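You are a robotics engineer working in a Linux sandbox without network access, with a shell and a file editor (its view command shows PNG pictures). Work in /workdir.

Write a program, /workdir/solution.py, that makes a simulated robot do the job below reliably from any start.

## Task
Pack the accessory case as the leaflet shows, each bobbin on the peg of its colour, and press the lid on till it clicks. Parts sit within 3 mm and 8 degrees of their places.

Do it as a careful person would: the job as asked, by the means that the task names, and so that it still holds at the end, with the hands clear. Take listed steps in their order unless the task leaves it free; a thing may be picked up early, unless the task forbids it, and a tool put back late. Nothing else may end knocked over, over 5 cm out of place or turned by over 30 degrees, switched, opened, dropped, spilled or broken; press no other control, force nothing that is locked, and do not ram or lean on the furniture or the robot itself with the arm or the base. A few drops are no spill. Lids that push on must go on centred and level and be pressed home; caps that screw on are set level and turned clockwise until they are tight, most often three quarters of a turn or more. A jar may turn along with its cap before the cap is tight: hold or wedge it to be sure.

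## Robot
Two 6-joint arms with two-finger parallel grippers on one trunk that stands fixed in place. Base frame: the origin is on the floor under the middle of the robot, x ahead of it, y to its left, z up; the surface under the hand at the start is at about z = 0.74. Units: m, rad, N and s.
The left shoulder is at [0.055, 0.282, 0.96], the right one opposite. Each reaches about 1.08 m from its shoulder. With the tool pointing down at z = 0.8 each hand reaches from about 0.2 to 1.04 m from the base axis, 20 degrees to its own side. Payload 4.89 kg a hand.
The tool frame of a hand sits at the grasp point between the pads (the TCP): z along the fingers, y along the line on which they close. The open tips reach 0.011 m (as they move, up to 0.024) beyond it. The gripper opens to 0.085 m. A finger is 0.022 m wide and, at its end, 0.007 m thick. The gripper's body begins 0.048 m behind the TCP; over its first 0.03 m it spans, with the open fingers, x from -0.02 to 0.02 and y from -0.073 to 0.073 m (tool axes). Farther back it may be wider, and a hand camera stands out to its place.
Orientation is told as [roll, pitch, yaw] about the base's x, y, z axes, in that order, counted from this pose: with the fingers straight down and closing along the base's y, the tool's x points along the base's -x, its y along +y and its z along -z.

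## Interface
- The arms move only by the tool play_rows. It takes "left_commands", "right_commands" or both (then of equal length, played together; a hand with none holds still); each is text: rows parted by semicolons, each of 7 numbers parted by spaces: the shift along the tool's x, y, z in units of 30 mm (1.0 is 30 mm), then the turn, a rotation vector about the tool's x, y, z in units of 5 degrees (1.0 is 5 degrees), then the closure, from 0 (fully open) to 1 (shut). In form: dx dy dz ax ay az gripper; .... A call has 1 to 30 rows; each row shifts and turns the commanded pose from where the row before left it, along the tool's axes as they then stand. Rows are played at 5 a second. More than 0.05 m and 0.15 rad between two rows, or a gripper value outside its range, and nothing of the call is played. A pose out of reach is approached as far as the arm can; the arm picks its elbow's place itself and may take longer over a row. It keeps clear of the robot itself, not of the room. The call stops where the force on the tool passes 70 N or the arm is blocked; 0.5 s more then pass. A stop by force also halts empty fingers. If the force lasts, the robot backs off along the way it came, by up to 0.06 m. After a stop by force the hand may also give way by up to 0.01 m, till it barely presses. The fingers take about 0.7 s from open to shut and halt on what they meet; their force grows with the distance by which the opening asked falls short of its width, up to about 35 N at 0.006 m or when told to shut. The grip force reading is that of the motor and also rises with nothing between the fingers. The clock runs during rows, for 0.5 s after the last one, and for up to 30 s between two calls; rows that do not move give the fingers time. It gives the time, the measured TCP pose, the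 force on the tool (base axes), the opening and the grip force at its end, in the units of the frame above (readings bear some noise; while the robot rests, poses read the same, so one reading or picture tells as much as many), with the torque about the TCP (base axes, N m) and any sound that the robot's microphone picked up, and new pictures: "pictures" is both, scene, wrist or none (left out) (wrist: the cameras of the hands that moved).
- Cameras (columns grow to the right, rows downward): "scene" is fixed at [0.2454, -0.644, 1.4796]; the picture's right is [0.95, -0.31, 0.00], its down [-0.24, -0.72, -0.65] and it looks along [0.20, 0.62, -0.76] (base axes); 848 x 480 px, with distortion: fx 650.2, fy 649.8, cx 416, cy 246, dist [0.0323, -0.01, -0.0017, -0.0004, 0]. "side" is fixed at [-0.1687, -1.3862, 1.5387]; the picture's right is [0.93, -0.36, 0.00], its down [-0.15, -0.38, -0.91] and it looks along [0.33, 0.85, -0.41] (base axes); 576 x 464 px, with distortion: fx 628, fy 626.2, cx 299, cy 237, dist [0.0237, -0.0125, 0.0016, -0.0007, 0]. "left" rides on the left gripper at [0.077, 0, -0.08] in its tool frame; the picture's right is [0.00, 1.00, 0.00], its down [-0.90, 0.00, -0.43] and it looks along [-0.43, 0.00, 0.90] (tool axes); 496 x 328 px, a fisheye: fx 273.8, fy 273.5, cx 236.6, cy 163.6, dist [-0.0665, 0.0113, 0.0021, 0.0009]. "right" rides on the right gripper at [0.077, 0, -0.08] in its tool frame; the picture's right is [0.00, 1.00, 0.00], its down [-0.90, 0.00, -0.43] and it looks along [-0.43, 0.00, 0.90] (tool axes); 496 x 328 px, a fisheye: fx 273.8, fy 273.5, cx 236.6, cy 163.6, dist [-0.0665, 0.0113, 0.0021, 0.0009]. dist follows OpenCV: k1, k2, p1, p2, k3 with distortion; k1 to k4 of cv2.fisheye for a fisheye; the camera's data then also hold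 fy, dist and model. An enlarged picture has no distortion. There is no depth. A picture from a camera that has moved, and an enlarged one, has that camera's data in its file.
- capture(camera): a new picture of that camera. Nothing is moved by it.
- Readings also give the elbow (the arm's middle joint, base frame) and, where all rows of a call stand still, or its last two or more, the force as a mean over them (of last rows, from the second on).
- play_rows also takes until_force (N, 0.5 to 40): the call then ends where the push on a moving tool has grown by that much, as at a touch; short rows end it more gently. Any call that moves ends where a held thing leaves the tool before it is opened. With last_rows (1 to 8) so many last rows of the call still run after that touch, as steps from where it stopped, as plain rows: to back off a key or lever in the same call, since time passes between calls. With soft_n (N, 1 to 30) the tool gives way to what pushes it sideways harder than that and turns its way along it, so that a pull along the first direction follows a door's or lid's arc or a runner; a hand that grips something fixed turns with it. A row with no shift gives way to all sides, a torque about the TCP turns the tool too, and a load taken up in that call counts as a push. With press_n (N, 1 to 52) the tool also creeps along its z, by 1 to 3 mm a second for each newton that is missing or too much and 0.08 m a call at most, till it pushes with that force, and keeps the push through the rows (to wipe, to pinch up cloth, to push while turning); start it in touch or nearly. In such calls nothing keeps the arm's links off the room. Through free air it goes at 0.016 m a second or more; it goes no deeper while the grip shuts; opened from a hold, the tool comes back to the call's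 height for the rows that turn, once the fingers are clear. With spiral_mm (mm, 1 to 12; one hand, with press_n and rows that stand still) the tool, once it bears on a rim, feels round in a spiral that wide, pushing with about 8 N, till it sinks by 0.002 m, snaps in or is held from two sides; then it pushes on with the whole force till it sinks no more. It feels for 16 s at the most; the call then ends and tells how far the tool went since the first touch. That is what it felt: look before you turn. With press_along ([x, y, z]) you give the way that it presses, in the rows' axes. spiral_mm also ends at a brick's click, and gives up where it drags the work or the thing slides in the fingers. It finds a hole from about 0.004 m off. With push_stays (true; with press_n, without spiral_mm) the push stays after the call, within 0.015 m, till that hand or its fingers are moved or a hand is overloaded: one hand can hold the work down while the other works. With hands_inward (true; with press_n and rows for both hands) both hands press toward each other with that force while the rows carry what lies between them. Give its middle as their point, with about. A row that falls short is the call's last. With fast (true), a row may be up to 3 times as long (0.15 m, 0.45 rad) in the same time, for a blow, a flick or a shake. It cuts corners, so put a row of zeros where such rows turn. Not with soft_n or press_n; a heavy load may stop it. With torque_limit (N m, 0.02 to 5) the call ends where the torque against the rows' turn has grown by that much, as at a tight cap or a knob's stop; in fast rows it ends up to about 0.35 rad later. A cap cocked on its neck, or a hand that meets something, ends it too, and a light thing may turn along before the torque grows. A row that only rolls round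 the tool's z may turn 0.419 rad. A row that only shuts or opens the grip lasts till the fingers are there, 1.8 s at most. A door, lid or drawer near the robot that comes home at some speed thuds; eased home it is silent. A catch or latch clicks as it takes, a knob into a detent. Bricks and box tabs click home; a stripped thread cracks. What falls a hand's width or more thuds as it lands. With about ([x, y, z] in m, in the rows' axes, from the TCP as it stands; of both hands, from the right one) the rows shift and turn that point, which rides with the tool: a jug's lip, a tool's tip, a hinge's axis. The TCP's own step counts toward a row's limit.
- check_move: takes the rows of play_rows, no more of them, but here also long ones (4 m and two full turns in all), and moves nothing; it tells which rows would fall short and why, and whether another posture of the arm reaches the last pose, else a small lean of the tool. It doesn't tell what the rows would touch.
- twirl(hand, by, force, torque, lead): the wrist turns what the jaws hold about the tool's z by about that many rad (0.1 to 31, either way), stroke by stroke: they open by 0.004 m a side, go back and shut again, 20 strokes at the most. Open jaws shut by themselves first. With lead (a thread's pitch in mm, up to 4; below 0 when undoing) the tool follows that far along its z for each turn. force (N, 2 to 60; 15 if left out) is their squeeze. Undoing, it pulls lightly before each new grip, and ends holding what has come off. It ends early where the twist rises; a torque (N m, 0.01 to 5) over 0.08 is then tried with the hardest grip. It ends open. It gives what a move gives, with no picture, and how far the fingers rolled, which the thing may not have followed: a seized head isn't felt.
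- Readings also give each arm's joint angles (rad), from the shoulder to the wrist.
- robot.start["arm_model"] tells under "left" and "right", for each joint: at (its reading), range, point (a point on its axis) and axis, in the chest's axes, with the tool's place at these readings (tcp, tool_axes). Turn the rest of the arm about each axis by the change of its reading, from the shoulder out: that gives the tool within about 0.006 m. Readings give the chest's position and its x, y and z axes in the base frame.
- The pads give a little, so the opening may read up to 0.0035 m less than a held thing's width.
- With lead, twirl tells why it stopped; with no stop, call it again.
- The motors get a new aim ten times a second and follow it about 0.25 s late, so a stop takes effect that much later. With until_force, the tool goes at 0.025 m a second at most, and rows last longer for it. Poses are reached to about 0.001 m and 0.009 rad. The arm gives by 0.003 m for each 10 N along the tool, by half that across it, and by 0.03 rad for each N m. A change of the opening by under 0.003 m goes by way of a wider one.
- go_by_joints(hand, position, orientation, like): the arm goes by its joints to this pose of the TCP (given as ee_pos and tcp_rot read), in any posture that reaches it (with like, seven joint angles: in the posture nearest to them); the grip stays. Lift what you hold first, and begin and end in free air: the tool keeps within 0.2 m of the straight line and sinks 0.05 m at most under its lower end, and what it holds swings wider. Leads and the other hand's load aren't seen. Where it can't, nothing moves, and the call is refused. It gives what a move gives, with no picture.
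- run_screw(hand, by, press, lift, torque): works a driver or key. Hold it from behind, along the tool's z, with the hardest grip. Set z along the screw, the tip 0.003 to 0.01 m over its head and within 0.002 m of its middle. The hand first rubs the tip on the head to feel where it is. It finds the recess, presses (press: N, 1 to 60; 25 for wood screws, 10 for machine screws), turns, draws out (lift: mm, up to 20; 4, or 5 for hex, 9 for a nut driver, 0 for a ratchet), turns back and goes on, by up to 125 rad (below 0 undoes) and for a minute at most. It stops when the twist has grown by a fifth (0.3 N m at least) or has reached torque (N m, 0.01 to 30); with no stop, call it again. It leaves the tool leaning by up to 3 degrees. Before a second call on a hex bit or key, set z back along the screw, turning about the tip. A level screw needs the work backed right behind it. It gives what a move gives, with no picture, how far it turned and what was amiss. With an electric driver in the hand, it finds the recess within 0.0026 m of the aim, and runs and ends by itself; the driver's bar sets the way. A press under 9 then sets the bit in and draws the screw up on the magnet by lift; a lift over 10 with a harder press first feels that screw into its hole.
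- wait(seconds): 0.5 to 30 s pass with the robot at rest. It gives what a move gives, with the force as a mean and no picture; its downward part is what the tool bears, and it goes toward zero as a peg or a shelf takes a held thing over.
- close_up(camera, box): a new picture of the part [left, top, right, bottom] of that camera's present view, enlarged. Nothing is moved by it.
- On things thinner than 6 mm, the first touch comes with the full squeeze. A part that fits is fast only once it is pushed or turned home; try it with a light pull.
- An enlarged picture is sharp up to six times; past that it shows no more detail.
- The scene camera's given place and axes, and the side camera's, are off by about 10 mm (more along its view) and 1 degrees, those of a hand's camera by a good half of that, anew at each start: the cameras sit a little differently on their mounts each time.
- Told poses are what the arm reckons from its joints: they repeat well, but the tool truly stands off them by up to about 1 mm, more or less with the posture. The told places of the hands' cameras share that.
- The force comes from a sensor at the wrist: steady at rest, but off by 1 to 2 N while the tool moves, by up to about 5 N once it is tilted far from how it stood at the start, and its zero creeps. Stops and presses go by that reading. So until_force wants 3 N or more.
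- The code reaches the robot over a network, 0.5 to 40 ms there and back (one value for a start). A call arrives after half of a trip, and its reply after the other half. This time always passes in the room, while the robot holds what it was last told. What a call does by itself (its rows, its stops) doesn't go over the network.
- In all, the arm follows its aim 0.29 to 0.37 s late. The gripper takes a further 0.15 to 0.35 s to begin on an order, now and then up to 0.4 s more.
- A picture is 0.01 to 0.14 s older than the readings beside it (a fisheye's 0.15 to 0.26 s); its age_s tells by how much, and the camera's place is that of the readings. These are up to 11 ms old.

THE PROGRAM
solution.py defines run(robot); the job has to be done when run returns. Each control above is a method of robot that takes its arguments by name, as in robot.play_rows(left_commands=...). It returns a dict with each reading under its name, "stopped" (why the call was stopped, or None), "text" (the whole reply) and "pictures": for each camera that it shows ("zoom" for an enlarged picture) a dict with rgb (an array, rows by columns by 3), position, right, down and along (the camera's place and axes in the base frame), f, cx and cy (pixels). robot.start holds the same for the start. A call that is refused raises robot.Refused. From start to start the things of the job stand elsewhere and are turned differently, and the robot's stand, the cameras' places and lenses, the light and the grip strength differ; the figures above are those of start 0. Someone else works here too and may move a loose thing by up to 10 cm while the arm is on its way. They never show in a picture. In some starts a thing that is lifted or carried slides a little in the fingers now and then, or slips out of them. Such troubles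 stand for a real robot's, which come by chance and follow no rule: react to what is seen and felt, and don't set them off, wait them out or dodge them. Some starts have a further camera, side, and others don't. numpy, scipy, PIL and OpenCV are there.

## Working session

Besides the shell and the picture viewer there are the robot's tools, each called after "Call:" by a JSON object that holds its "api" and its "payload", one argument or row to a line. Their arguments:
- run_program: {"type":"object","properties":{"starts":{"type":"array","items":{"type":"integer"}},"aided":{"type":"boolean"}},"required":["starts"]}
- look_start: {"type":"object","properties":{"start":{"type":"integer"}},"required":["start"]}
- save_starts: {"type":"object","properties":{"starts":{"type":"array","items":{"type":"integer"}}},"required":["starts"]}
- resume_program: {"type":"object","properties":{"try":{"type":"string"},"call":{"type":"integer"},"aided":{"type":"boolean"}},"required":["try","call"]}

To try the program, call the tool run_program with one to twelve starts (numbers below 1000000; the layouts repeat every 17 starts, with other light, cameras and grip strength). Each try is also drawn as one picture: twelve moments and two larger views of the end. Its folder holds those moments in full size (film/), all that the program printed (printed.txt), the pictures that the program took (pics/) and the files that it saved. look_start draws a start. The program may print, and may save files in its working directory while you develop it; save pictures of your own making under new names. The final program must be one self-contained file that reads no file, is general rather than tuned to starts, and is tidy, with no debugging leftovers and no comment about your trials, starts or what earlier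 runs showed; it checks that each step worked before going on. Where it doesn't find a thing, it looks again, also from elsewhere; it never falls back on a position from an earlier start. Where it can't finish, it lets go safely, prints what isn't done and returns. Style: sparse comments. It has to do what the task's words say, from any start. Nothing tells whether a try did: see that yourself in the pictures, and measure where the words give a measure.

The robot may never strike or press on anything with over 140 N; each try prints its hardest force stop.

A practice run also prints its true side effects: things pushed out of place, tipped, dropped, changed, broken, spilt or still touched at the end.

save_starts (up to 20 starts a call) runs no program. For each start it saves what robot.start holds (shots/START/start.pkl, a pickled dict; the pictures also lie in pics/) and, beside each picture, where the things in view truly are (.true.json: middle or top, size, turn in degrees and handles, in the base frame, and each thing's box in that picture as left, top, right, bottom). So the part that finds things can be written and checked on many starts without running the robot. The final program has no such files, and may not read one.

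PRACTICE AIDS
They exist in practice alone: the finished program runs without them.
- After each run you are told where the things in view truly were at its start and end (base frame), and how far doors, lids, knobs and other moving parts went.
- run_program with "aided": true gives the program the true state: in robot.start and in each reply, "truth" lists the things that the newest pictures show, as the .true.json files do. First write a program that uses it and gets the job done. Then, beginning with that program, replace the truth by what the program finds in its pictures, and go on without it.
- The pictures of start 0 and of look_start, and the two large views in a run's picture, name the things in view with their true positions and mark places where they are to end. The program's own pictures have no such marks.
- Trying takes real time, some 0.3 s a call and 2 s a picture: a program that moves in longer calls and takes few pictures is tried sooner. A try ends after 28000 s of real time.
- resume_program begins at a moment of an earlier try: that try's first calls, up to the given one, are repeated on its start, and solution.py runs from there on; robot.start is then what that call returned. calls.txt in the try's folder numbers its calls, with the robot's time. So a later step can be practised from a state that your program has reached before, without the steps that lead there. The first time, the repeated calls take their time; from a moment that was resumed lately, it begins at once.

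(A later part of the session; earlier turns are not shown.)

View /workdir/view/m0.png

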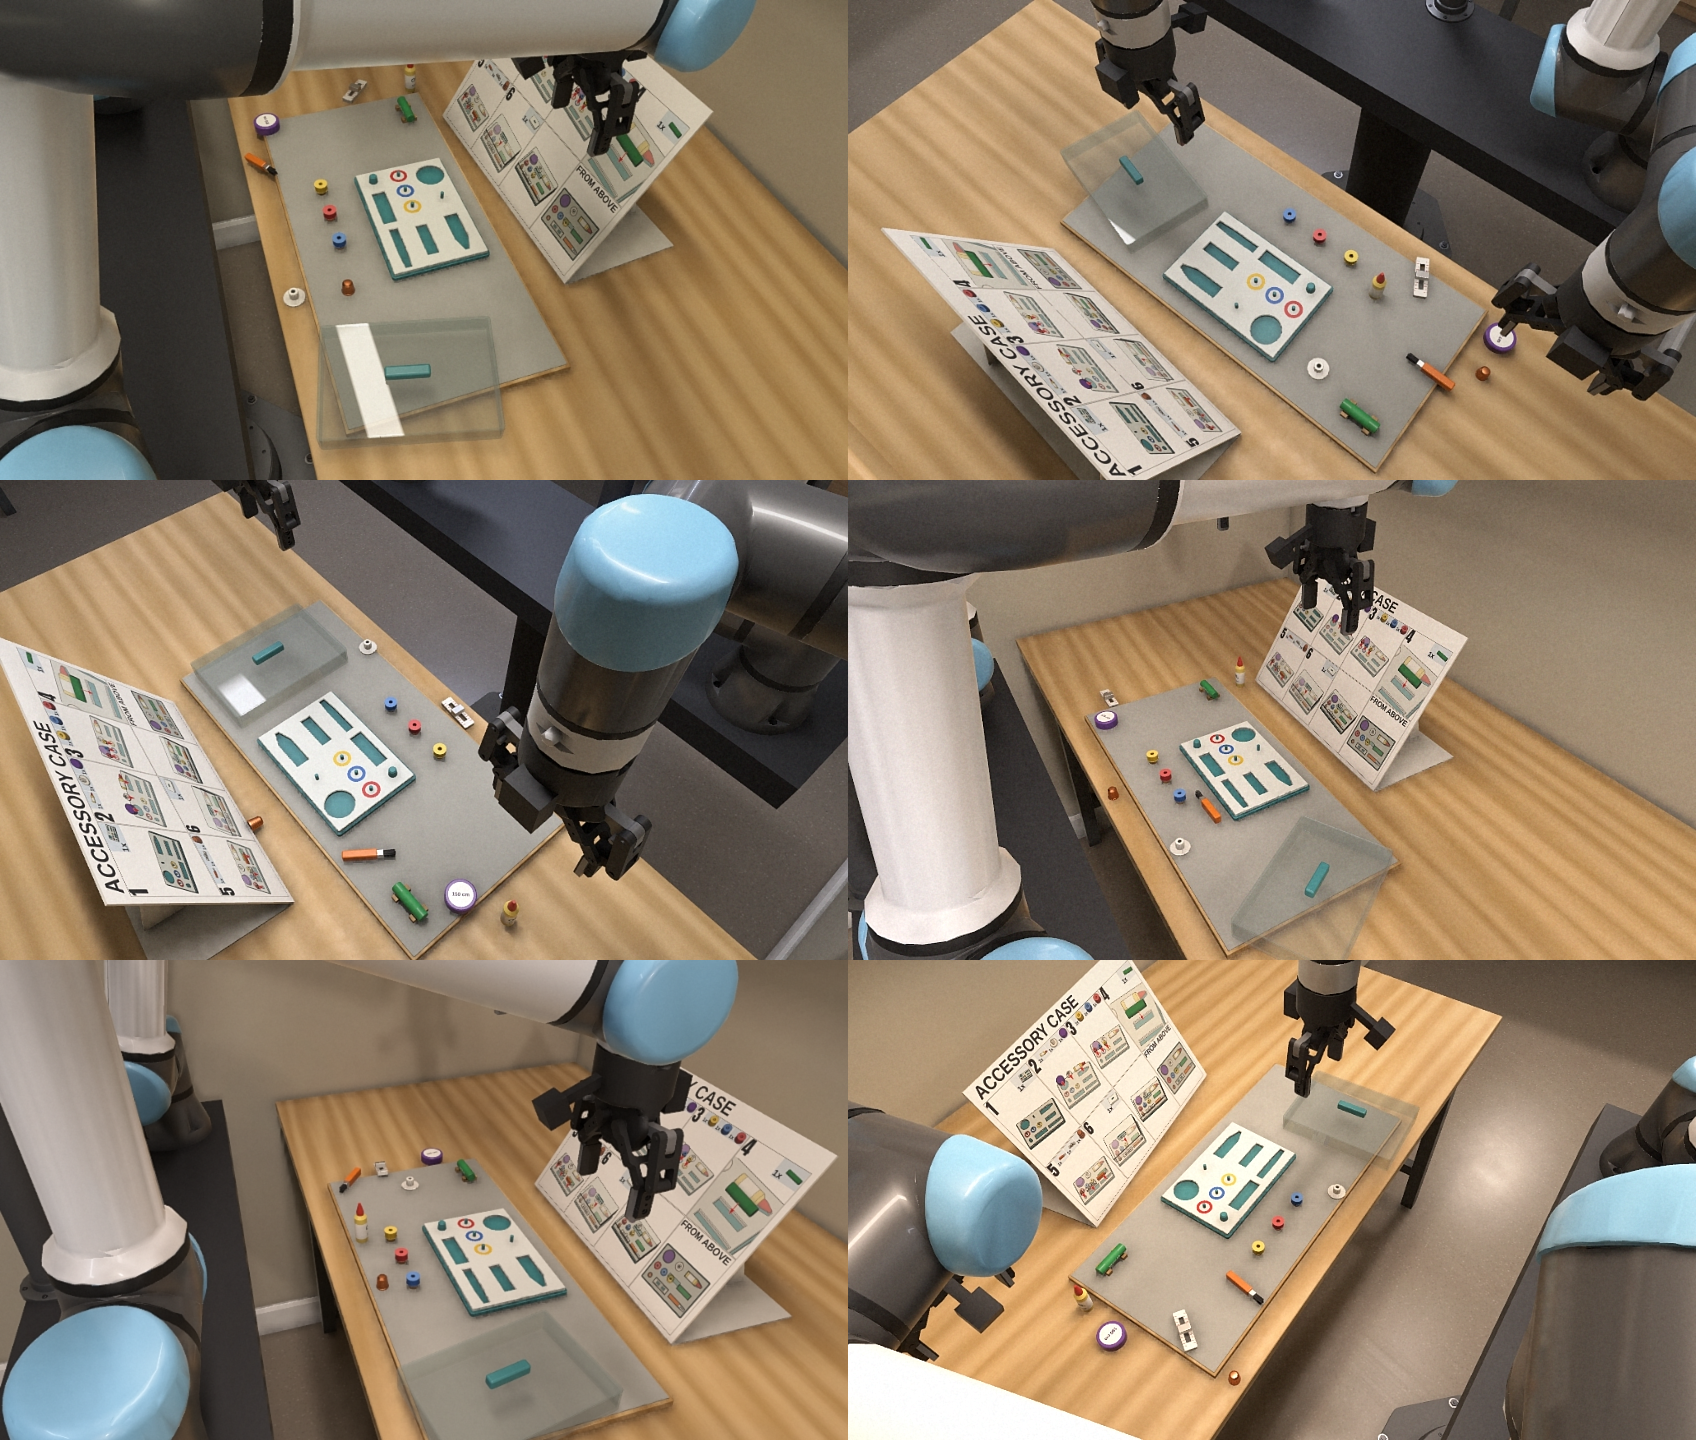

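```bash
cd /workdir; sed -n 113,300p all_truth.txt | sed -e "s/'size': \[[^]]*\], //" -e "s/'centre': //" -e "s/'foot_top_z'/z/" | grep -v bobbin
```

```text
== start 7
 cams {'scene': ((480, 848), 625.0), 'right': ((328, 496), 273.8), 'left': ((328, 496), 273.8), 'side': ((464, 576), 628.0)} [ 0.2181 -0.8603  1.4036] [0.6832, 0.3452, 1.0763] [0.6867, -0.3498, 1.0289] [-0.0, 0.0, 0.9599]
   accessory board    {[0.475, -0.095, 0.753], 'yaw': -90.0, 'tilt': 0, z: [0.74, 0.767]}
   accessory case     {[0.52, -0.095, 0.767], 'yaw': -90.0, 'tilt': 0, z: [0.753, 0.781]}
   accessory leaflet  {[0.796, -0.091, 0.873], 'yaw': -84.0, 'tilt': 0, z: [0.74, 1.005]}
   buttonhole slide   {[0.503, 0.125, 0.761], 'yaw': -5.0, 'tilt': 0, z: [0.753, 0.77]}
   case lid           {[0.464, -0.366, 0.777], 'yaw': 82.0, 'tilt': 0, z: [0.753, 0.801]}
   cleaning brush     {[0.361, 0.243, 0.747], 'yaw': 36.0, 'tilt': 0, z: [0.74, 0.755]}
   copper thimble     {[0.404, 0.178, 0.763], 'yaw': -139.0, 'tilt': 0, z: [0.753, 0.773]}
   needle tube        {[0.58, 0.155, 0.765], 'yaw': 155.0, 'tilt': 90, z: [0.757, 0.773]}
   oil dropper        {[0.478, 0.17, 0.789], 'yaw': 76.0, 'tilt': 0, z: [0.753, 0.825]}
   spool stopper      {[0.297, -0.123, 0.748], 'yaw': -120.0, 'tilt': 0, z: [0.74, 0.757]}
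   tape measure       {[0.316, 0.055, 0.758], 'yaw': 93.0, 'tilt': 30, z: [0.739, 0.776]}
== start 8
 cams {'scene': ((480, 848), 537.4), 'right': ((328, 496), 273.8), 'left': ((328, 496), 273.8), 'side': ((464, 576), 628.0)} [ 0.0421 -0.0608  1.7331] [0.5977, 0.3425, 1.0409] [0.6421, -0.176, 1.0313] [0.0, -0.0, 0.96]
   accessory board    {[0.475, 0.005, 0.753], 'yaw': -90.0, 'tilt': 0, z: [0.74, 0.767]}
   accessory case     {[0.52, 0.005, 0.767], 'yaw': -90.0, 'tilt': 0, z: [0.753, 0.781]}
   accessory leaflet  {[0.775, -0.041, 0.873], 'yaw': -80.0, 'tilt': 0, z: [0.74, 1.005]}
   buttonhole slide   {[0.312, 0.021, 0.757], 'yaw': 115.0, 'tilt': 23, z: [0.74, 0.774]}
   case lid           {[0.442, -0.252, 0.777], 'yaw': 147.0, 'tilt': 0, z: [0.753, 0.801]}
   cleaning brush     {[0.504, 0.164, 0.76], 'yaw': 55.0, 'tilt': 0, z: [0.753, 0.768]}
   copper thimble     {[0.367, 0.357, 0.75], 'yaw': 66.0, 'tilt': 0, z: [0.74, 0.76]}
   needle tube        {[0.58, 0.255, 0.765], 'yaw': 149.0, 'tilt': 90, z: [0.757, 0.773]}
   oil dropper        {[0.613, 0.348, 0.776], 'yaw': -165.0, 'tilt': 0, z: [0.74, 0.812]}
   spool stopper      {[0.346, -0.063, 0.761], 'yaw': 177.0, 'tilt': 0, z: [0.753, 0.77]}
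   tape measure       {[0.5, 0.268, 0.761], 'yaw': 110.0, 'tilt': 0, z: [0.753, 0.77]}
== start 9
 cams {'scene': ((480, 848), 564.2), 'right': ((328, 496), 273.8), 'left': ((328, 496), 273.8), 'side': ((464, 576), 529.5)} [0.2933 0.245  1.8044] [0.6264, 0.5051, 1.08] [0.5538, -0.0886, 1.0621] [-0.0, -0.0002, 0.96]
   accessory board    {[0.525, 0.105, 0.753], 'yaw': -90.0, 'tilt': 0, z: [0.74, 0.767]}
   accessory case     {[0.57, 0.105, 0.767], 'yaw': -90.0, 'tilt': 0, z: [0.753, 0.781]}
   accessory leaflet  {[0.839, 0.118, 0.873], 'yaw': -101.0, 'tilt': 0, z: [0.74, 1.005]}
   buttonhole slide   {[0.381, 0.157, 0.761], 'yaw': -177.0, 'tilt': 0, z: [0.753, 0.77]}
   case lid           {[0.522, -0.213, 0.776], 'yaw': -177.0, 'tilt': 9, z: [0.74, 0.812]}
   cleaning brush     {[0.578, 0.381, 0.76], 'yaw': 108.0, 'tilt': 0, z: [0.753, 0.768]}
   copper thimble     {[0.384, -0.05, 0.763], 'yaw': -88.0, 'tilt': 0, z: [0.753, 0.773]}
   needle tube        {[0.63, 0.355, 0.765], 'yaw': 150.0, 'tilt': 90, z: [0.757, 0.773]}
   oil dropper        {[0.715, 0.405, 0.776], 'yaw': -112.0, 'tilt': 0, z: [0.74, 0.812]}
   spool stopper      {[0.4, 0.04, 0.761], 'yaw': -90.0, 'tilt': 0, z: [0.753, 0.77]}
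   tape measure       {[0.363, 0.348, 0.757], 'yaw': 88.0, 'tilt': 27, z: [0.739, 0.774]}
== start 10
 cams {'scene': ((480, 848), 638.4), 'right': ((328, 496), 273.8), 'left': ((328, 496), 273.8), 'side': ((464, 576), 603.7)} [ 0.2502 -0.7205  1.3795] [0.4428, 0.4687, 1.0891] [0.5606, -0.0192, 1.0801] [0.0, -0.0, 0.96]
   accessory board    {[0.475, 0.105, 0.753], 'yaw': -90.0, 'tilt': 0, z: [0.74, 0.767]}
   accessory case     {[0.52, 0.105, 0.767], 'yaw': -90.0, 'tilt': 0, z: [0.753, 0.781]}
   accessory leaflet  {[0.772, 0.149, 0.873], 'yaw': -96.0, 'tilt': 0, z: [0.74, 1.005]}
   buttonhole slide   {[0.352, 0.279, 0.761], 'yaw': -127.0, 'tilt': 0, z: [0.753, 0.77]}
   case lid           {[0.494, -0.214, 0.776], 'yaw': -176.0, 'tilt': 8, z: [0.74, 0.812]}
   cleaning brush     {[0.526, 0.363, 0.76], 'yaw': -109.0, 'tilt': 0, z: [0.753, 0.768]}
   copper thimble     {[0.361, -0.002, 0.763], 'yaw': -167.0, 'tilt': 0, z: [0.753, 0.773]}
   needle tube        {[0.58, 0.355, 0.765], 'yaw': 156.0, 'tilt': 90, z: [0.757, 0.773]}
   oil dropper        {[0.325, 0.439, 0.776], 'yaw': -33.0, 'tilt': 0, z: [0.74, 0.812]}
   spool stopper      {[0.317, 0.059, 0.757], 'yaw': 176.0, 'tilt': 50, z: [0.739, 0.776]}
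   tape measure       {[0.314, 0.12, 0.757], 'yaw': 176.0, 'tilt': 27, z: [0.739, 0.775]}
== start 11
 cams {'scene': ((480, 848), 650.2), 'right': ((328, 496), 273.8), 'left': ((328, 496), 273.8), 'side': ((464, 576), 628.0)} [ 0.2033 -0.6254  1.5254] [0.6062, 0.3276, 1.0391] [0.5346, -0.1684, 1.096] [-0.0, 0.0001, 0.9601]
   accessory board    {[0.475, 0.005, 0.753], 'yaw': -90.0, 'tilt': 0, z: [0.74, 0.767]}
   accessory case     {[0.52, 0.005, 0.767], 'yaw': -90.0, 'tilt': 0, z: [0.753, 0.781]}
   accessory leaflet  {[0.752, 0.036, 0.873], 'yaw': -94.0, 'tilt': 0, z: [0.74, 1.005]}
   buttonhole slide   {[0.423, 0.231, 0.761], 'yaw': -112.0, 'tilt': 0, z: [0.753, 0.77]}
   case lid           {[0.413, -0.276, 0.777], 'yaw': -37.0, 'tilt': 0, z: [0.753, 0.801]}
   cleaning brush     {[0.496, 0.203, 0.76], 'yaw': -38.0, 'tilt': 0, z: [0.753, 0.768]}
   copper thimble     {[0.35, 0.009, 0.763], 'yaw': -97.0, 'tilt': 0, z: [0.753, 0.773]}
   needle tube        {[0.58, 0.255, 0.765], 'yaw': 127.0, 'tilt': 90, z: [0.757, 0.773]}
   oil dropper        {[0.363, 0.249, 0.789], 'yaw': 174.0, 'tilt': 0, z: [0.753, 0.825]}
   spool stopper      {[0.303, 0.151, 0.748], 'yaw': -58.0, 'tilt': 0, z: [0.74, 0.757]}
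   tape measure       {[0.497, 0.334, 0.755], 'yaw': -49.0, 'tilt': 20, z: [0.737, 0.773]}
== start 12
 cams {'scene': ((480, 848), 650.2), 'right': ((328, 496), 273.8), 'left': ((328, 496), 273.8), 'side': ((464, 576), 579.2)} [ 0.0378 -0.7707  1.2873] [0.6198, 0.3475, 1.0136] [0.5373, -0.1598, 1.0861] [0.0001, -0.0, 0.96]
   accessory board    {[0.425, 0.005, 0.753], 'yaw': -90.0, 'tilt': 0, z: [0.74, 0.767]}
   accessory case     {[0.47, 0.005, 0.767], 'yaw': -90.0, 'tilt': 0, z: [0.753, 0.781]}
   accessory leaflet  {[0.708, 0.058, 0.873], 'yaw': -93.0, 'tilt': 0, z: [0.74, 1.005]}
   buttonhole slide   {[0.529, 0.34, 0.748], 'yaw': 29.0, 'tilt': 0, z: [0.74, 0.757]}
   case lid           {[0.402, -0.248, 0.777], 'yaw': -87.0, 'tilt': 0, z: [0.753, 0.801]}
   cleaning brush     {[0.273, 0.085, 0.76], 'yaw': -31.0, 'tilt': 21, z: [0.74, 0.78]}
   copper thimble     {[0.263, 0.159, 0.75], 'yaw': -175.0, 'tilt': 0, z: [0.74, 0.76]}
   needle tube        {[0.53, 0.255, 0.765], 'yaw': 136.0, 'tilt': 90, z: [0.757, 0.773]}
   oil dropper        {[0.278, 0.021, 0.789], 'yaw': 142.0, 'tilt': 0, z: [0.753, 0.825]}
   spool stopper      {[0.247, -0.115, 0.748], 'yaw': -175.0, 'tilt': 0, z: [0.74, 0.757]}
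   tape measure       {[0.284, 0.227, 0.761], 'yaw': -158.0, 'tilt': 0, z: [0.753, 0.77]}
== start 13
 cams {'scene': ((480, 848), 650.2), 'right': ((328, 496), 273.8), 'left': ((328, 496), 273.8), 'side': ((464, 576), 628.0)} [ 0.2674 -0.706   1.4538] [0.6375, 0.3079, 0.9945] [0.5649, -0.1951, 1.0502] [0.0001, 0.0001, 0.9601]
   accessory board    {[0.525, 0.005, 0.753], 'yaw': -90.0, 'tilt': 0, z: [0.74, 0.767]}
   accessory case     {[0.57, 0.005, 0.767], 'yaw': -90.0, 'tilt': 0, z: [0.753, 0.781]}
   accessory leaflet  {[0.844, -0.045, 0.873], 'yaw': -77.0, 'tilt': 0, z: [0.74, 1.005]}
   buttonhole slide   {[0.477, 0.266, 0.761], 'yaw': -179.0, 'tilt': 0, z: [0.753, 0.77]}
   case lid           {[0.458, -0.27, 0.776], 'yaw': 22.0, 'tilt': 5, z: [0.74, 0.812]}
   cleaning brush     {[0.696, 0.313, 0.755], 'yaw': 29.0, 'tilt': 16, z: [0.738, 0.772]}
   copper thimble     {[0.47, 0.18, 0.763], 'yaw': -105.0, 'tilt': 0, z: [0.753, 0.773]}
   needle tube        {[0.63, 0.255, 0.765], 'yaw': 124.0, 'tilt': 90, z: [0.757, 0.773]}
   oil dropper        {[0.386, 0.115, 0.789], 'yaw': 40.0, 'tilt': 0, z: [0.753, 0.825]}
   spool stopper      {[0.521, 0.161, 0.761], 'yaw': 159.0, 'tilt': 0, z: [0.753, 0.77]}
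   tape measure       {[0.394, 0.234, 0.761], 'yaw': 21.0, 'tilt': 0, z: [0.753, 0.77]}
== start 14
 cams {'scene': ((480, 848), 628.3), 'right': ((328, 496), 273.8), 'left': ((328, 496), 273.8), 'side': ((464, 576), 628.0)} [ 0.057  -0.6453  1.4346] [0.5727, 0.3288, 1.0351] [0.5381, -0.1584, 1.0453] [0.0, -0.0, 0.9601]
   accessory board    {[0.475, -0.045, 0.753], 'yaw': -90.0, 'tilt': 0, z: [0.74, 0.767]}
   accessory case     {[0.52, -0.045, 0.767], 'yaw': -90.0, 'tilt': 0, z: [0.753, 0.781]}
   accessory leaflet  {[0.76, -0.175, 0.873], 'yaw': -88.0, 'tilt': 0, z: [0.74, 1.005]}
   buttonhole slide   {[0.353, -0.133, 0.761], 'yaw': 140.0, 'tilt': 0, z: [0.753, 0.77]}
   case lid           {[0.387, -0.291, 0.775], 'yaw': -87.0, 'tilt': 5, z: [0.74, 0.811]}
   cleaning brush     {[0.335, 0.098, 0.76], 'yaw': -67.0, 'tilt': 0, z: [0.753, 0.768]}
   copper thimble     {[0.482, 0.302, 0.75], 'yaw': -140.0, 'tilt': 0, z: [0.74, 0.76]}
   needle tube        {[0.58, 0.205, 0.765], 'yaw': 127.0, 'tilt': 90, z: [0.757, 0.773]}
   oil dropper        {[0.67, 0.248, 0.776], 'yaw': 156.0, 'tilt': 0, z: [0.74, 0.812]}
   spool stopper      {[0.543, -0.194, 0.761], 'yaw': -43.0, 'tilt': 0, z: [0.753, 0.77]}
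   tape measure       {[0.377, 0.311, 0.748], 'yaw': -149.0, 'tilt': 0, z: [0.74, 0.757]}
== start 15
 cams {'scene': ((480, 848), 650.2), 'right': ((328, 496), 273.8), 'left': ((328, 496), 273.8), 'side': ((464, 576), 628.0)} [ 0.2805 -0.6437  1.4434] [0.601, 0.43, 1.0697] [0.6387, -0.2392, 1.0882] [-0.0001, -0.0001, 0.96]
   accessory board    {[0.625, 0.005, 0.753], 'yaw': -90.0, 'tilt': 0, z: [0.74, 0.767]}
   accessory case     {[0.67, 0.005, 0.767], 'yaw': -90.0, 'tilt': 0, z: [0.753, 0.781]}
   buttonhole slide   {[0.551, 0.186, 0.761], 'yaw': -118.0, 'tilt': 0, z: [0.753, 0.77]}
   case lid           {[0.644, -0.262, 0.777], 'yaw': 176.0, 'tilt': 0, z: [0.753, 0.801]}
   cleaning brush     {[0.788, -0.011, 0.746], 'yaw': -98.0, 'tilt': 90, z: [0.74, 0.752]}
   copper thimble     {[0.687, 0.357, 0.75], 'yaw': -150.0, 'tilt': 0, z: [0.74, 0.76]}
   needle tube        {[0.73, 0.255, 0.765], 'yaw': 155.0, 'tilt': 90, z: [0.757, 0.773]}
   oil dropper        {[0.477, 0.119, 0.789], 'yaw': -120.0, 'tilt': 0, z: [0.753, 0.825]}
   spool stopper      {[0.467, 0.017, 0.757], 'yaw': 121.0, 'tilt': 49, z: [0.734, 0.78]}
   tape measure       {[0.467, 0.297, 0.758], 'yaw': 102.0, 'tilt': 32, z: [0.737, 0.779]}
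== start 16
 cams {'scene': ((480, 848), 560.4), 'right': ((328, 496), 273.8), 'left': ((328, 496), 273.8), 'side': ((464, 576), 510.5)} [0.8613 0.3607 1.5554] [0.5393, 0.1522, 1.0711] [0.5755, -0.22, 1.0574] [0.0001, -0.0001, 0.96]
   accessory board    {[0.575, -0.095, 0.753], 'yaw': -90.0, 'tilt': 0, z: [0.74, 0.767]}
   accessory case     {[0.62, -0.095, 0.767], 'yaw': -90.0, 'tilt': 0, z: [0.753, 0.781]}
   accessory leaflet  {[0.867, -0.004, 0.873], 'yaw': -91.0, 'tilt': 0, z: [0.74, 1.005]}
   buttonhole slide   {[0.413, 0.027, 0.758], 'yaw': -6.0, 'tilt': 17, z: [0.74, 0.777]}
   case lid           {[0.528, -0.367, 0.775], 'yaw': 178.0, 'tilt': 6, z: [0.74, 0.811]}
   cleaning brush     {[0.574, 0.206, 0.76], 'yaw': -117.0, 'tilt': 0, z: [0.753, 0.768]}
   copper thimble     {[0.645, 0.26, 0.748], 'yaw': 168.0, 'tilt': 97, z: [0.734, 0.762]}
   needle tube        {[0.68, 0.155, 0.765], 'yaw': 150.0, 'tilt': 90, z: [0.757, 0.773]}
   oil dropper        {[0.41, 0.143, 0.776], 'yaw': 147.0, 'tilt': 0, z: [0.74, 0.812]}
   spool stopper      {[0.457, -0.231, 0.761], 'yaw': 19.0, 'tilt': 0, z: [0.753, 0.77]}
   tape measure       {[0.411, 0.226, 0.755], 'yaw': -53.0, 'tilt': 21, z: [0.739, 0.771]}
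```

View /workdir/view/m1.png

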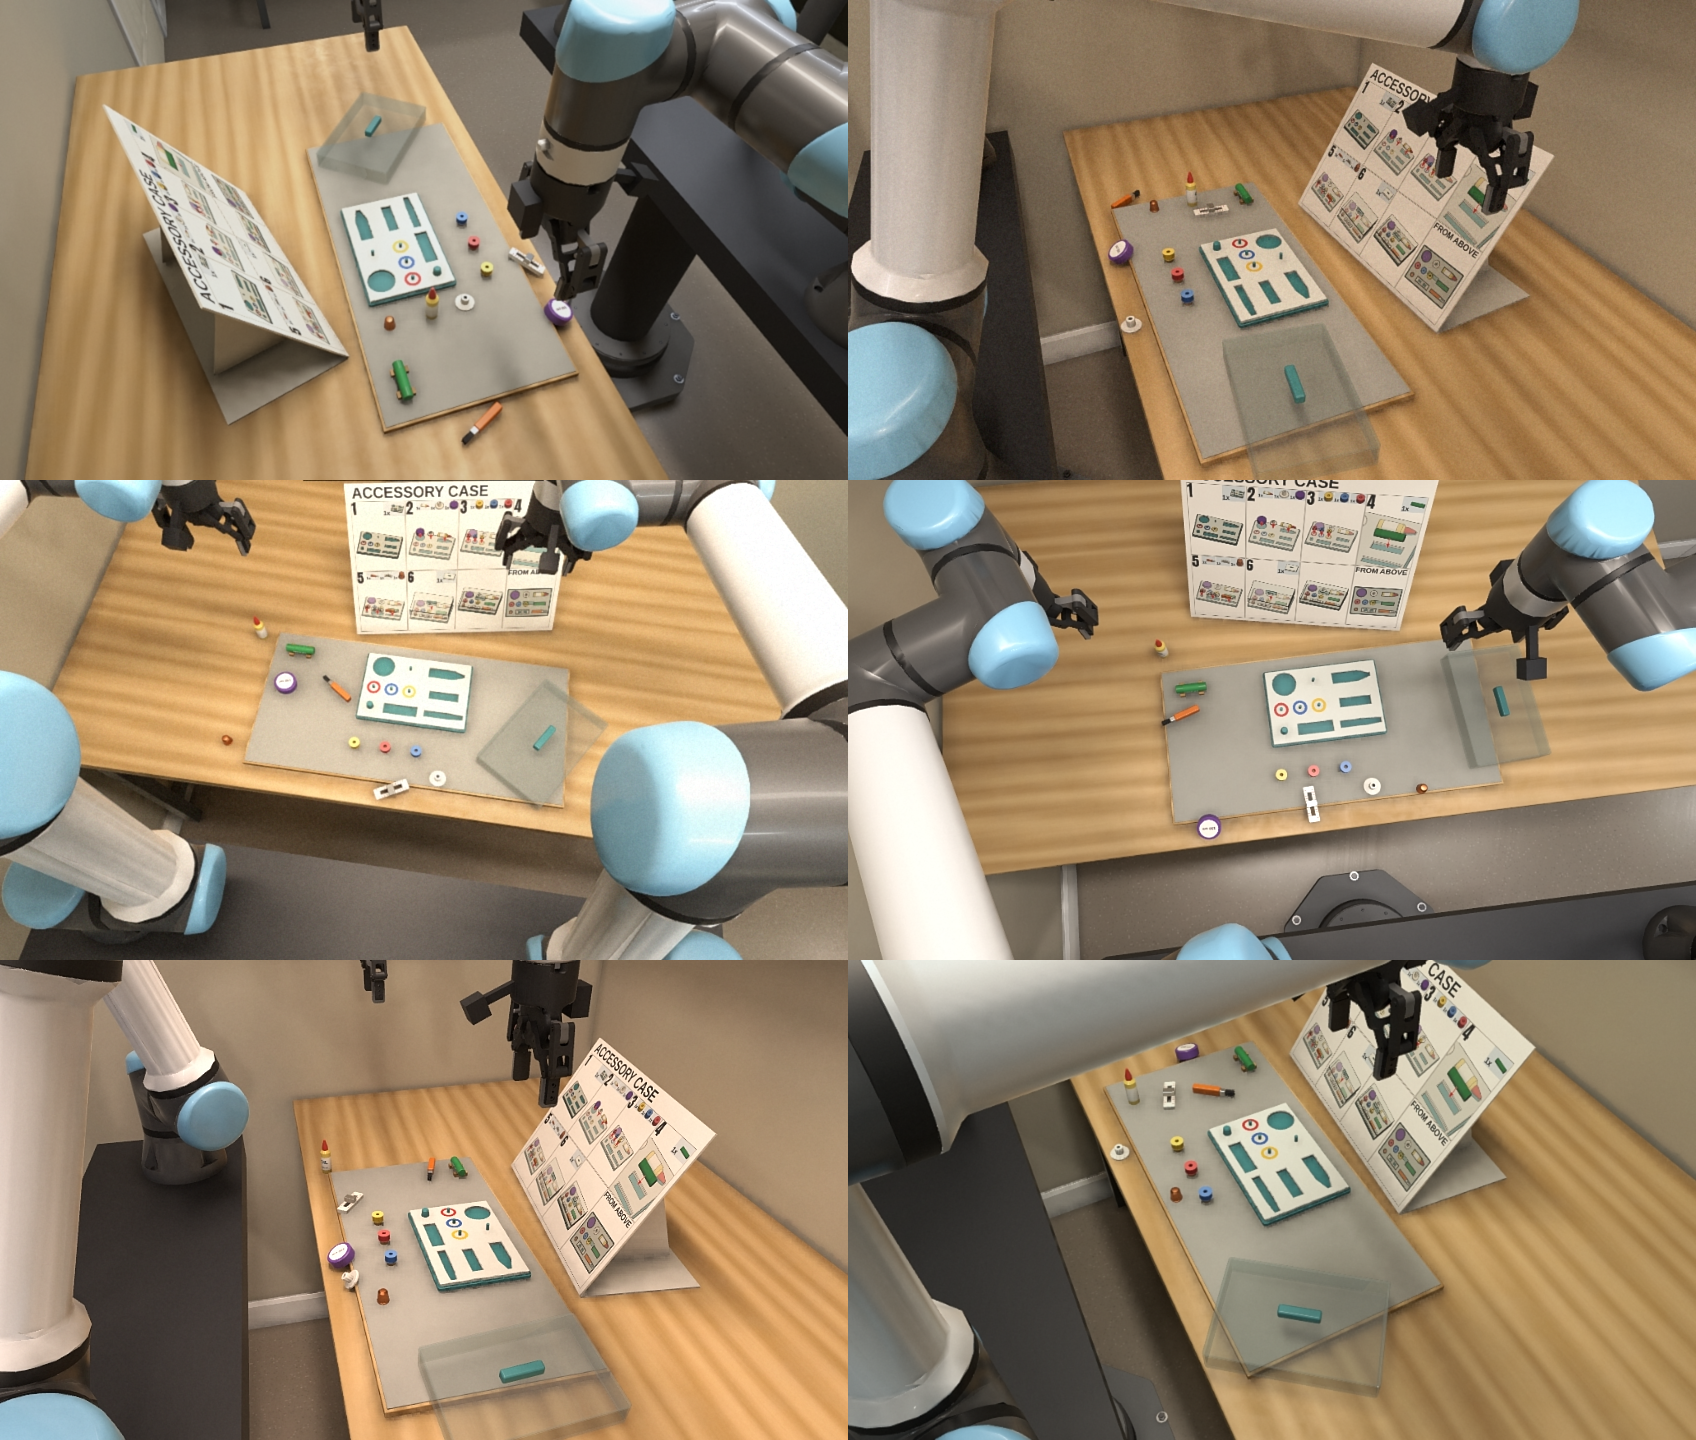

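View /workdir/view/m2.png

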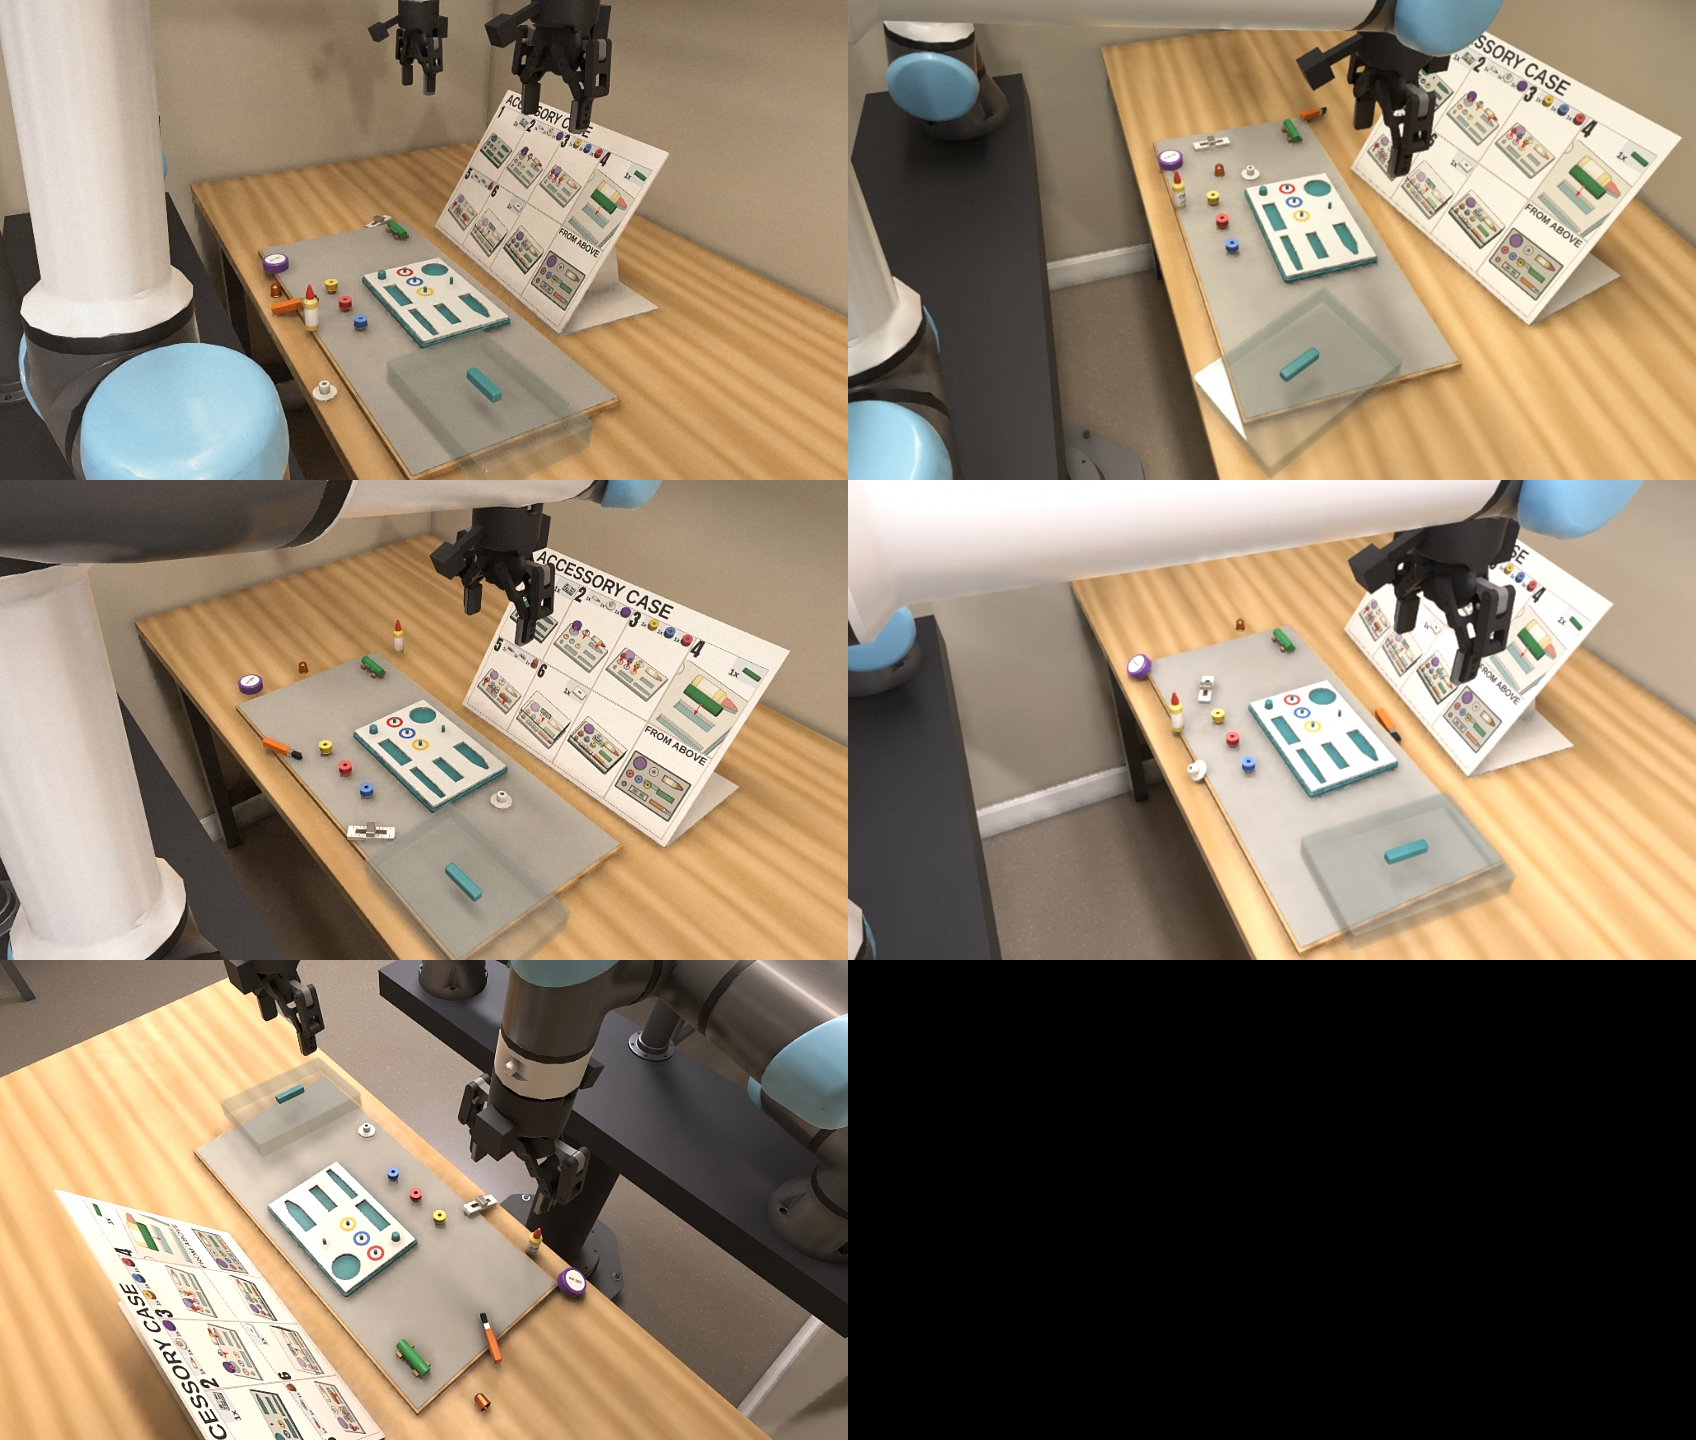

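```bash
cd /workdir; cat > solution.py <<'EOF'
import numpy as np, pickle
from scipy.spatial.transform import Rotation as Rot
from PIL import Image
R0=np.diag([-1.,1,-1])
def rot(rpy): return Rot.from_euler('xyz',rpy).as_matrix()@R0
def move(robot,st,hand,p,R,g=0,**kw):
    p0=np.array(st[hand+'_ee_pos']);Ra=rot(st[hand+'_tcp_rot'])
    rv=Rot.from_matrix(Ra.T@R).as_rotvec()
    n=int(max(1,np.ceil(np.linalg.norm(p-p0)/0.04),np.ceil(np.linalg.norm(rv)/0.13)))
    rows=[];Rc=Ra
    for i in range(n):
        d=Rc.T@(p-p0)/n/0.03
        rows.append(' '.join('%.5f'%v for v in [*d,*np.degrees(rv/n)/5,g]))
        Rc=Rc@Rot.from_rotvec(rv/n).as_matrix()
    r=robot.play_rows(**{hand+'_commands':';'.join(rows)},**kw)
    print(r['text'])
    return r
def run(robot):
    st=robot.start
    print(st.get('truth'))
    st=move(robot,st,'right',np.array([0.45,-0.45,1.1]),R0)
    r=robot.capture(camera='scene')
    print(r['text'], r.keys())
    for i,b in enumerate([[335,0,585,160],[345,15,460,90],[455,15,570,90],[345,85,460,160],[455,85,570,160],[350,165,480,260]]):
        r=robot.close_up(camera='scene',box=b)
        p=r['pictures']['zoom']
        print(r['text'],{k:(v if k!='rgb' else v.shape) for k,v in p.items()})
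    st=move(robot,st,'left',np.array([0.55,0.005,0.92]),R0,pictures='wrist')
    for b in [[100,0,400,250],[200,100,280,160],[200,100,240,140],[0,0,496,328]]:
        r=robot.close_up(camera='left',box=b)
        p=r['pictures']['zoom']
        print(r['text'],{k:(v if k!='rgb' else v.shape) for k,v in p.items()})
EOF
```

```text
(no output)
```

Call:
{"api": "run_program", "payload": {
  "starts": [8],
  "aided": true
}}

```text
start 8: the program ran to its end; ended at 5 s after 13 calls; force stops 0; side effects: none; picture: runs/002_start8/film.png
truly, at the start (base frame, m): plastic bobbin middle [0.39, 0.045, 0.767], turned -90.0 degrees; plastic bobbin middle [0.39, -0.015, 0.767], turned -90.0 degrees; plastic bobbin middle [0.39, 0.105, 0.767], turned -90.0 degrees; spool stopper middle [0.346, -0.063, 0.761], turned 177.0 degrees; copper thimble middle [0.367, 0.357, 0.75], turned 66.0 degrees; tape measure middle [0.5, 0.268, 0.761], turned 110.0 degrees; oil dropper middle [0.613, 0.348, 0.776], turned -165.0 degrees; needle tube middle [0.58, 0.255, 0.765], turned 149.0 degrees; buttonhole slide middle [0.312, 0.021, 0.757], turned 115.0 degrees; cleaning brush middle [0.504, 0.164, 0.76], turned 55.0 degrees; case lid middle [0.442, -0.252, 0.777], turned 147.0 degrees; accessory leaflet middle [0.775, -0.041, 0.873], turned -80.0 degrees; accessory case middle [0.52, 0.005, 0.767], turned -90.0 degrees; accessory board middle [0.475, 0.005, 0.753], turned -90.0 degrees
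truly, at the end (base frame, m): plastic bobbin middle [0.39, 0.045, 0.767], turned -90.0 degrees; plastic bobbin middle [0.39, -0.015, 0.767], turned -90.0 degrees; plastic bobbin middle [0.39, 0.105, 0.767], turned -90.0 degrees; spool stopper middle [0.346, -0.063, 0.761], turned 177.0 degrees; copper thimble middle [0.367, 0.357, 0.75], turned 66.0 degrees; tape measure middle [0.5, 0.268, 0.761], turned 110.0 degrees; oil dropper middle [0.613, 0.348, 0.776], turned -165.0 degrees; needle tube middle [0.58, 0.255, 0.765], turned 149.0 degrees; buttonhole slide middle [0.312, 0.021, 0.757], turned 115.0 degrees; cleaning brush middle [0.504, 0.164, 0.76], turned 55.0 degrees; case lid middle [0.442, -0.252, 0.777], turned 147.0 degrees; accessory case middle [0.52, 0.005, 0.767], turned -90.0 degrees; accessory board middle [0.475, 0.005, 0.753], turned -90.0 degrees; accessory leaflet middle [0.775, -0.041, 0.873], turned -80.0 degrees
8,  1.7331]), 'right': array([ 0.1609, -0.987 ,  0.    ]), 'down': array([-0.9147, -0.1491, -0.3756]), 'along': array([ 0.3707,  0.0604, -0.9268]), 'f': 3464.8, 'cx': -196.2, 'cy': 1033.7, 'age_s': 0.076, 'rgb': (482, 848, 3)}
5.07 times; it has an f, cx and cy of its own {'position': array([ 0.0421, -0.0608,  1.7331]), 'right': array([ 0.1609, -0.987 ,  0.    ]), 'down': array([-0.9147, -0.1491, -0.3756]), 'along': array([ 0.3707,  0.0604, -0.9268]), 'f': 2726.8, 'cx': 428.9, 'cy': 410.4, 'age_s': 0.096, 'rgb': (482, 848, 3)}
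t: 5.2
left_ee_pos: [0.5496, 0.0053, 0.9197]
left_tcp_rot: [0.002, 0.002, 0.004]
left_ft_force: [0.6, 0.1, 1.0]
left_wrist_torque: [-0.02, 0.09, -0.01]
left_width: 0.0851
left_grip_force: 0.1
left_joint angles: [0.492, 0.44, 0.0, 1.614, 2.053, 1.573, 0.496]
left_elbow: [0.216, 0.328, 1.344]
right_ee_pos: [0.4501, -0.4499, 1.1001]
right_tcp_rot: [0.0, 0.0, -0.002]
right_ft_force: [-0.5, 0.3, 0.4]
right_wrist_torque: [-0.04, -0.07, 0.0]
right_width: 0.0851
right_grip_force: 0.0
right_joint angles: [-0.426, -0.295, 0.0, 1.929, 1.634, 1.571, -0.424]
right_elbow: [-0.05, -0.3633, 1.367]
left joints allow a turn about the tool's z of: [3.491, -2.443]
chest position: [-0.0001, -0.0, 0.96]
chest axes: [[1.0, -0.0001, 0.0001], [0.0001, 1.0, 0.0], [-0.0001, 0.0, 1.0]]
1.18 times; it has an f, cx and cy of its own {'position': array([0.4729, 0.0055, 1.0002]), 'right': array([-0.0047,  1.    ,  0.002 ]), 'down': array([0.9035, 0.0033, 0.4285]), 'along': array([ 0.4285,  0.0038, -0.9035]), 'f': 323.5, 'cx': 217.3, 'cy': 324.2, 'age_s': 0.215, 'rgb': (496, 496, 3)}
6.01 times; it has an f, cx and cy of its own {'position': array([0.4729, 0.0055, 1.0002]), 'right': array([-0.0047,  1.    ,  0.0017]), 'down': array([0.9035, 0.0034, 0.4286]), 'along': array([ 0.4286,  0.0036, -0.9035]), 'f': 1644.4, 'cx': 226.4, 'cy': 455.8, 'age_s': 0.201, 'rgb': (496, 496, 3)}
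6.76 times; it has an f, cx and cy of its own {'position': array([0.4729, 0.0055, 1.0002]), 'right': array([-0.0046,  1.    ,  0.0016]), 'down': array([0.9035, 0.0035, 0.4286]), 'along': array([ 0.4286,  0.0034, -0.9035]), 'f': 1850.3, 'cx': 363.7, 'cy': 549.6, 'age_s': 0.211, 'rgb': (496, 496, 3)}
0.42 times; it has an f, cx and cy of its own {'position': array([0.4729, 0.0056, 1.0002]), 'right': array([-0.0046,  1.    ,  0.0013]), 'down': array([0.9035, 0.0035, 0.4286]), 'along': array([ 0.4286,  0.0032, -0.9035]), 'f': 115.7, 'cx': 247.8, 'cy': 247.8, 'age_s': 0.198, 'rgb': (496, 496, 3)}
```

```bash
cd /workdir; ls -R runs/002_start8; cat runs/002_start8/calls.txt; head -c 6000 runs/002_start8/printed.txt | tail -c 3500
```

```text
runs/002_start8:
calls.txt
film
film.png
pics
printed.txt
solution.py

runs/002_start8/film:
00_0s.png
01_0s.png
02_0s.png
03_2s.png
04_2s.png
05_2s.png
06_2s.png
07_2s.png
08_2s.png
09_5s.png
10_5s.png
11_5s.png

runs/002_start8/pics:
000_left.json
000_left.png
000_right.json
000_right.png
000_scene.json
000_scene.png
000_side.json
000_side.png
002_scene.json
002_scene.png
003_zoom.json
003_zoom.png
004_zoom.json
004_zoom.png
005_zoom.json
005_zoom.png
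006_zoom.json
006_zoom.png
007_zoom.json
007_zoom.png
008_zoom.json
008_zoom.png
009_left.json
009_left.png
010_zoom.json
010_zoom.png
011_zoom.json
011_zoom.png
012_zoom.json
012_zoom.png
013_zoom.json
013_zoom.png
1 2.4 s play_rows
2 2.5 s capture
3 2.5 s close_up
4 2.5 s close_up
5 2.5 s close_up
6 2.5 s close_up
7 2.6 s close_up
8 2.6 s close_up
9 5.2 s play_rows
10 5.2 s close_up
11 5.2 s close_up
12 5.2 s close_up
13 5.3 s close_up
: 0.0
right_joint angles: [-0.429, -0.298, 0.0, 1.93, 1.634, 1.566, -0.428]
right_elbow: [-0.051, -0.3621, 1.3661]
right joints allow a turn about the tool's z of: [3.491, -2.618]
chest position: [0.0, -0.0, 0.96]
chest axes: [[1.0, -0.0001, 0.0], [0.0001, 1.0, 0.0], [0.0, 0.0, 1.0]]
taken dict_keys(['stopped', 'text', 'taken', 'truth', 'pictures'])
3.05 times; it has an f, cx and cy of its own {'position': array([ 0.0421, -0.0608,  1.7331]), 'right': array([ 0.1609, -0.987 ,  0.    ]), 'down': array([-0.9147, -0.1491, -0.3756]), 'along': array([ 0.3707,  0.0604, -0.9268]), 'f': 1638.0, 'cx': 290.6, 'cy': 742.7, 'age_s': 0.12, 'rgb': (482, 848, 3)}
6.50 times; it has an f, cx and cy of its own {'position': array([ 0.0421, -0.0608,  1.7331]), 'right': array([ 0.1609, -0.987 ,  0.    ]), 'down': array([-0.9147, -0.1491, -0.3756]), 'along': array([ 0.3707,  0.0604, -0.9268]), 'f': 3495.2, 'cx': 511.1, 'cy': 1491.9, 'age_s': 0.083, 'rgb': (482, 848, 3)}
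6.49 times; it has an f, cx and cy of its own {'position': array([ 0.0421, -0.0608,  1.7331]), 'right': array([ 0.1609, -0.987 ,  0.    ]), 'down': array([-0.9147, -0.1491, -0.3756]), 'along': array([ 0.3707,  0.0604, -0.9268]), 'f': 3487.5, 'cx': -198.7, 'cy': 1488.1, 'age_s': 0.103, 'rgb': (482, 848, 3)}
6.46 times; it has an f, cx and cy of its own {'position': array([ 0.0421, -0.0608,  1.7331]), 'right': array([ 0.1609, -0.987 ,  0.    ]), 'down': array([-0.9147, -0.1491, -0.3756]), 'along': array([ 0.3707,  0.0604, -0.9268]), 'f': 3472.3, 'cx': 510.8, 'cy': 1036.5, 'age_s': 0.123, 'rgb': (482, 848, 3)}
6.45 times; it has an f, cx and cy of its own {'position': array([ 0.0421, -0.0608,  1.7331]), 'right': array([ 0.1609, -0.987 ,  0.    ]), 'down': array([-0.9147, -0.1491, -0.3756]), 'along': array([ 0.3707,  0.0604, -0.9268]), 'f': 3464.8, 'cx': -196.2, 'cy': 1033.7, 'age_s': 0.076, 'rgb': (482, 848, 3)}
5.07 times; it has an f, cx and cy of its own {'position': array([ 0.0421, -0.0608,  1.7331]), 'right': array([ 0.1609, -0.987 ,  0.    ]), 'down': array([-0.9147, -0.1491, -0.3756]), 'along': array([ 0.3707,  0.0604, -0.9268]), 'f': 2726.8, 'cx': 428.9, 'cy': 410.4, 'age_s': 0.096, 'rgb': (482, 848, 3)}
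t: 5.2
left_ee_pos: [0.5496, 0.0053, 0.9197]
left_tcp_rot: [0.002, 0.002, 0.004]
left_ft_force: [0.6, 0.1, 1.0]
left_wrist_torque: [-0.02, 0.09, -0.01]
left_width: 0.0851
left_grip_force: 0.1
left_joint angles: [0.492, 0.44, 0.0, 1.614, 2.053, 1.573, 0.496]
left_elbow: [0.216, 0.328, 1.344]
right_ee_pos: [0.4501, -0.4499, 1.1001]
right_tcp_rot: [0.0, 0.0, -0.002]
right_ft_force: [-0.5, 0.3, 0.4]
right_wrist_torque: [-0.04, -0.07, 0.0]
right_width: 0.0851
right_grip_force: 0.0
right_joint angles: [-0.426, -0.295, 0.0, 1.929, 1.634, 1.571, -0.424]
right_elbow: [-0.05, -0.3633, 1.367]
left joints allow a turn about the tool's z of: [3.491, -2.443]
chest position: [-0.0001, -0.0, 0.96]
chest axes: [[1.0, -0.0001, 0.0001], [0.0001, 1.0, 0.0], [-0.0001, 0.0, 1.0]]
1.18 times; it has an f, cx and cy of its own {'position': array([0.4729, 0.0055, 1.0002]), 'right': array([-0.0047,  1.    ,  0.002 ]), 'down': array([0.9035, 0.0033, 0.4285]), 'along': array([ 0.4285,  0.0038, -0.9035]), 'f': 323.5, 'cx': 217.3, 'cy': 324.2, 'age_s': 0.215, 'rgb': (496, 496, 3)}
6.01 times; it has an f, cx and cy of its own {'position': array([0.4729, 0.0055, 1.0002]), 'right': array([-0.0047,  1.    ,  0.0017]), 'down': array([0.9035, 0.0034, 0.4286]), 'along': array([ 0.4286,  0.0036, -0.9035]), 'f': 1644.4, 'cx
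```

```bash
cd /workdir; cat > mont.py <<'EOF'
import sys
from PIL import Image
def mont(out,cols,files,scale=1.0):
    ims=[Image.open(f).convert('RGB') for f in files]
    if scale!=1: ims=[i.resize((int(i.width*scale),int(i.height*scale)),Image.LANCZOS) for i in ims]
    w=max(i.width for i in ims);h=max(i.height for i in ims)
    rows=(len(ims)+cols-1)//cols
    M=Image.new('RGB',(w*cols,h*rows))
    for j,im in enumerate(ims): M.paste(im,((j%cols)*w,(j//cols)*h))
    M.save(out)
if __name__=='__main__':
    mont(sys.argv[1],int(sys.argv[2]),sys.argv[4:],float(sys.argv[3]))
EOF
P=runs/002_start8/pics; python3 mont.py view/a.png 2 1 $P/004_zoom.png $P/005_zoom.png $P/006_zoom.png $P/007_zoom.png; python3 mont.py view/b.png 3 1 $P/009_left.png $P/01[0-3]_zoom.png
```

```text
(no output)
```

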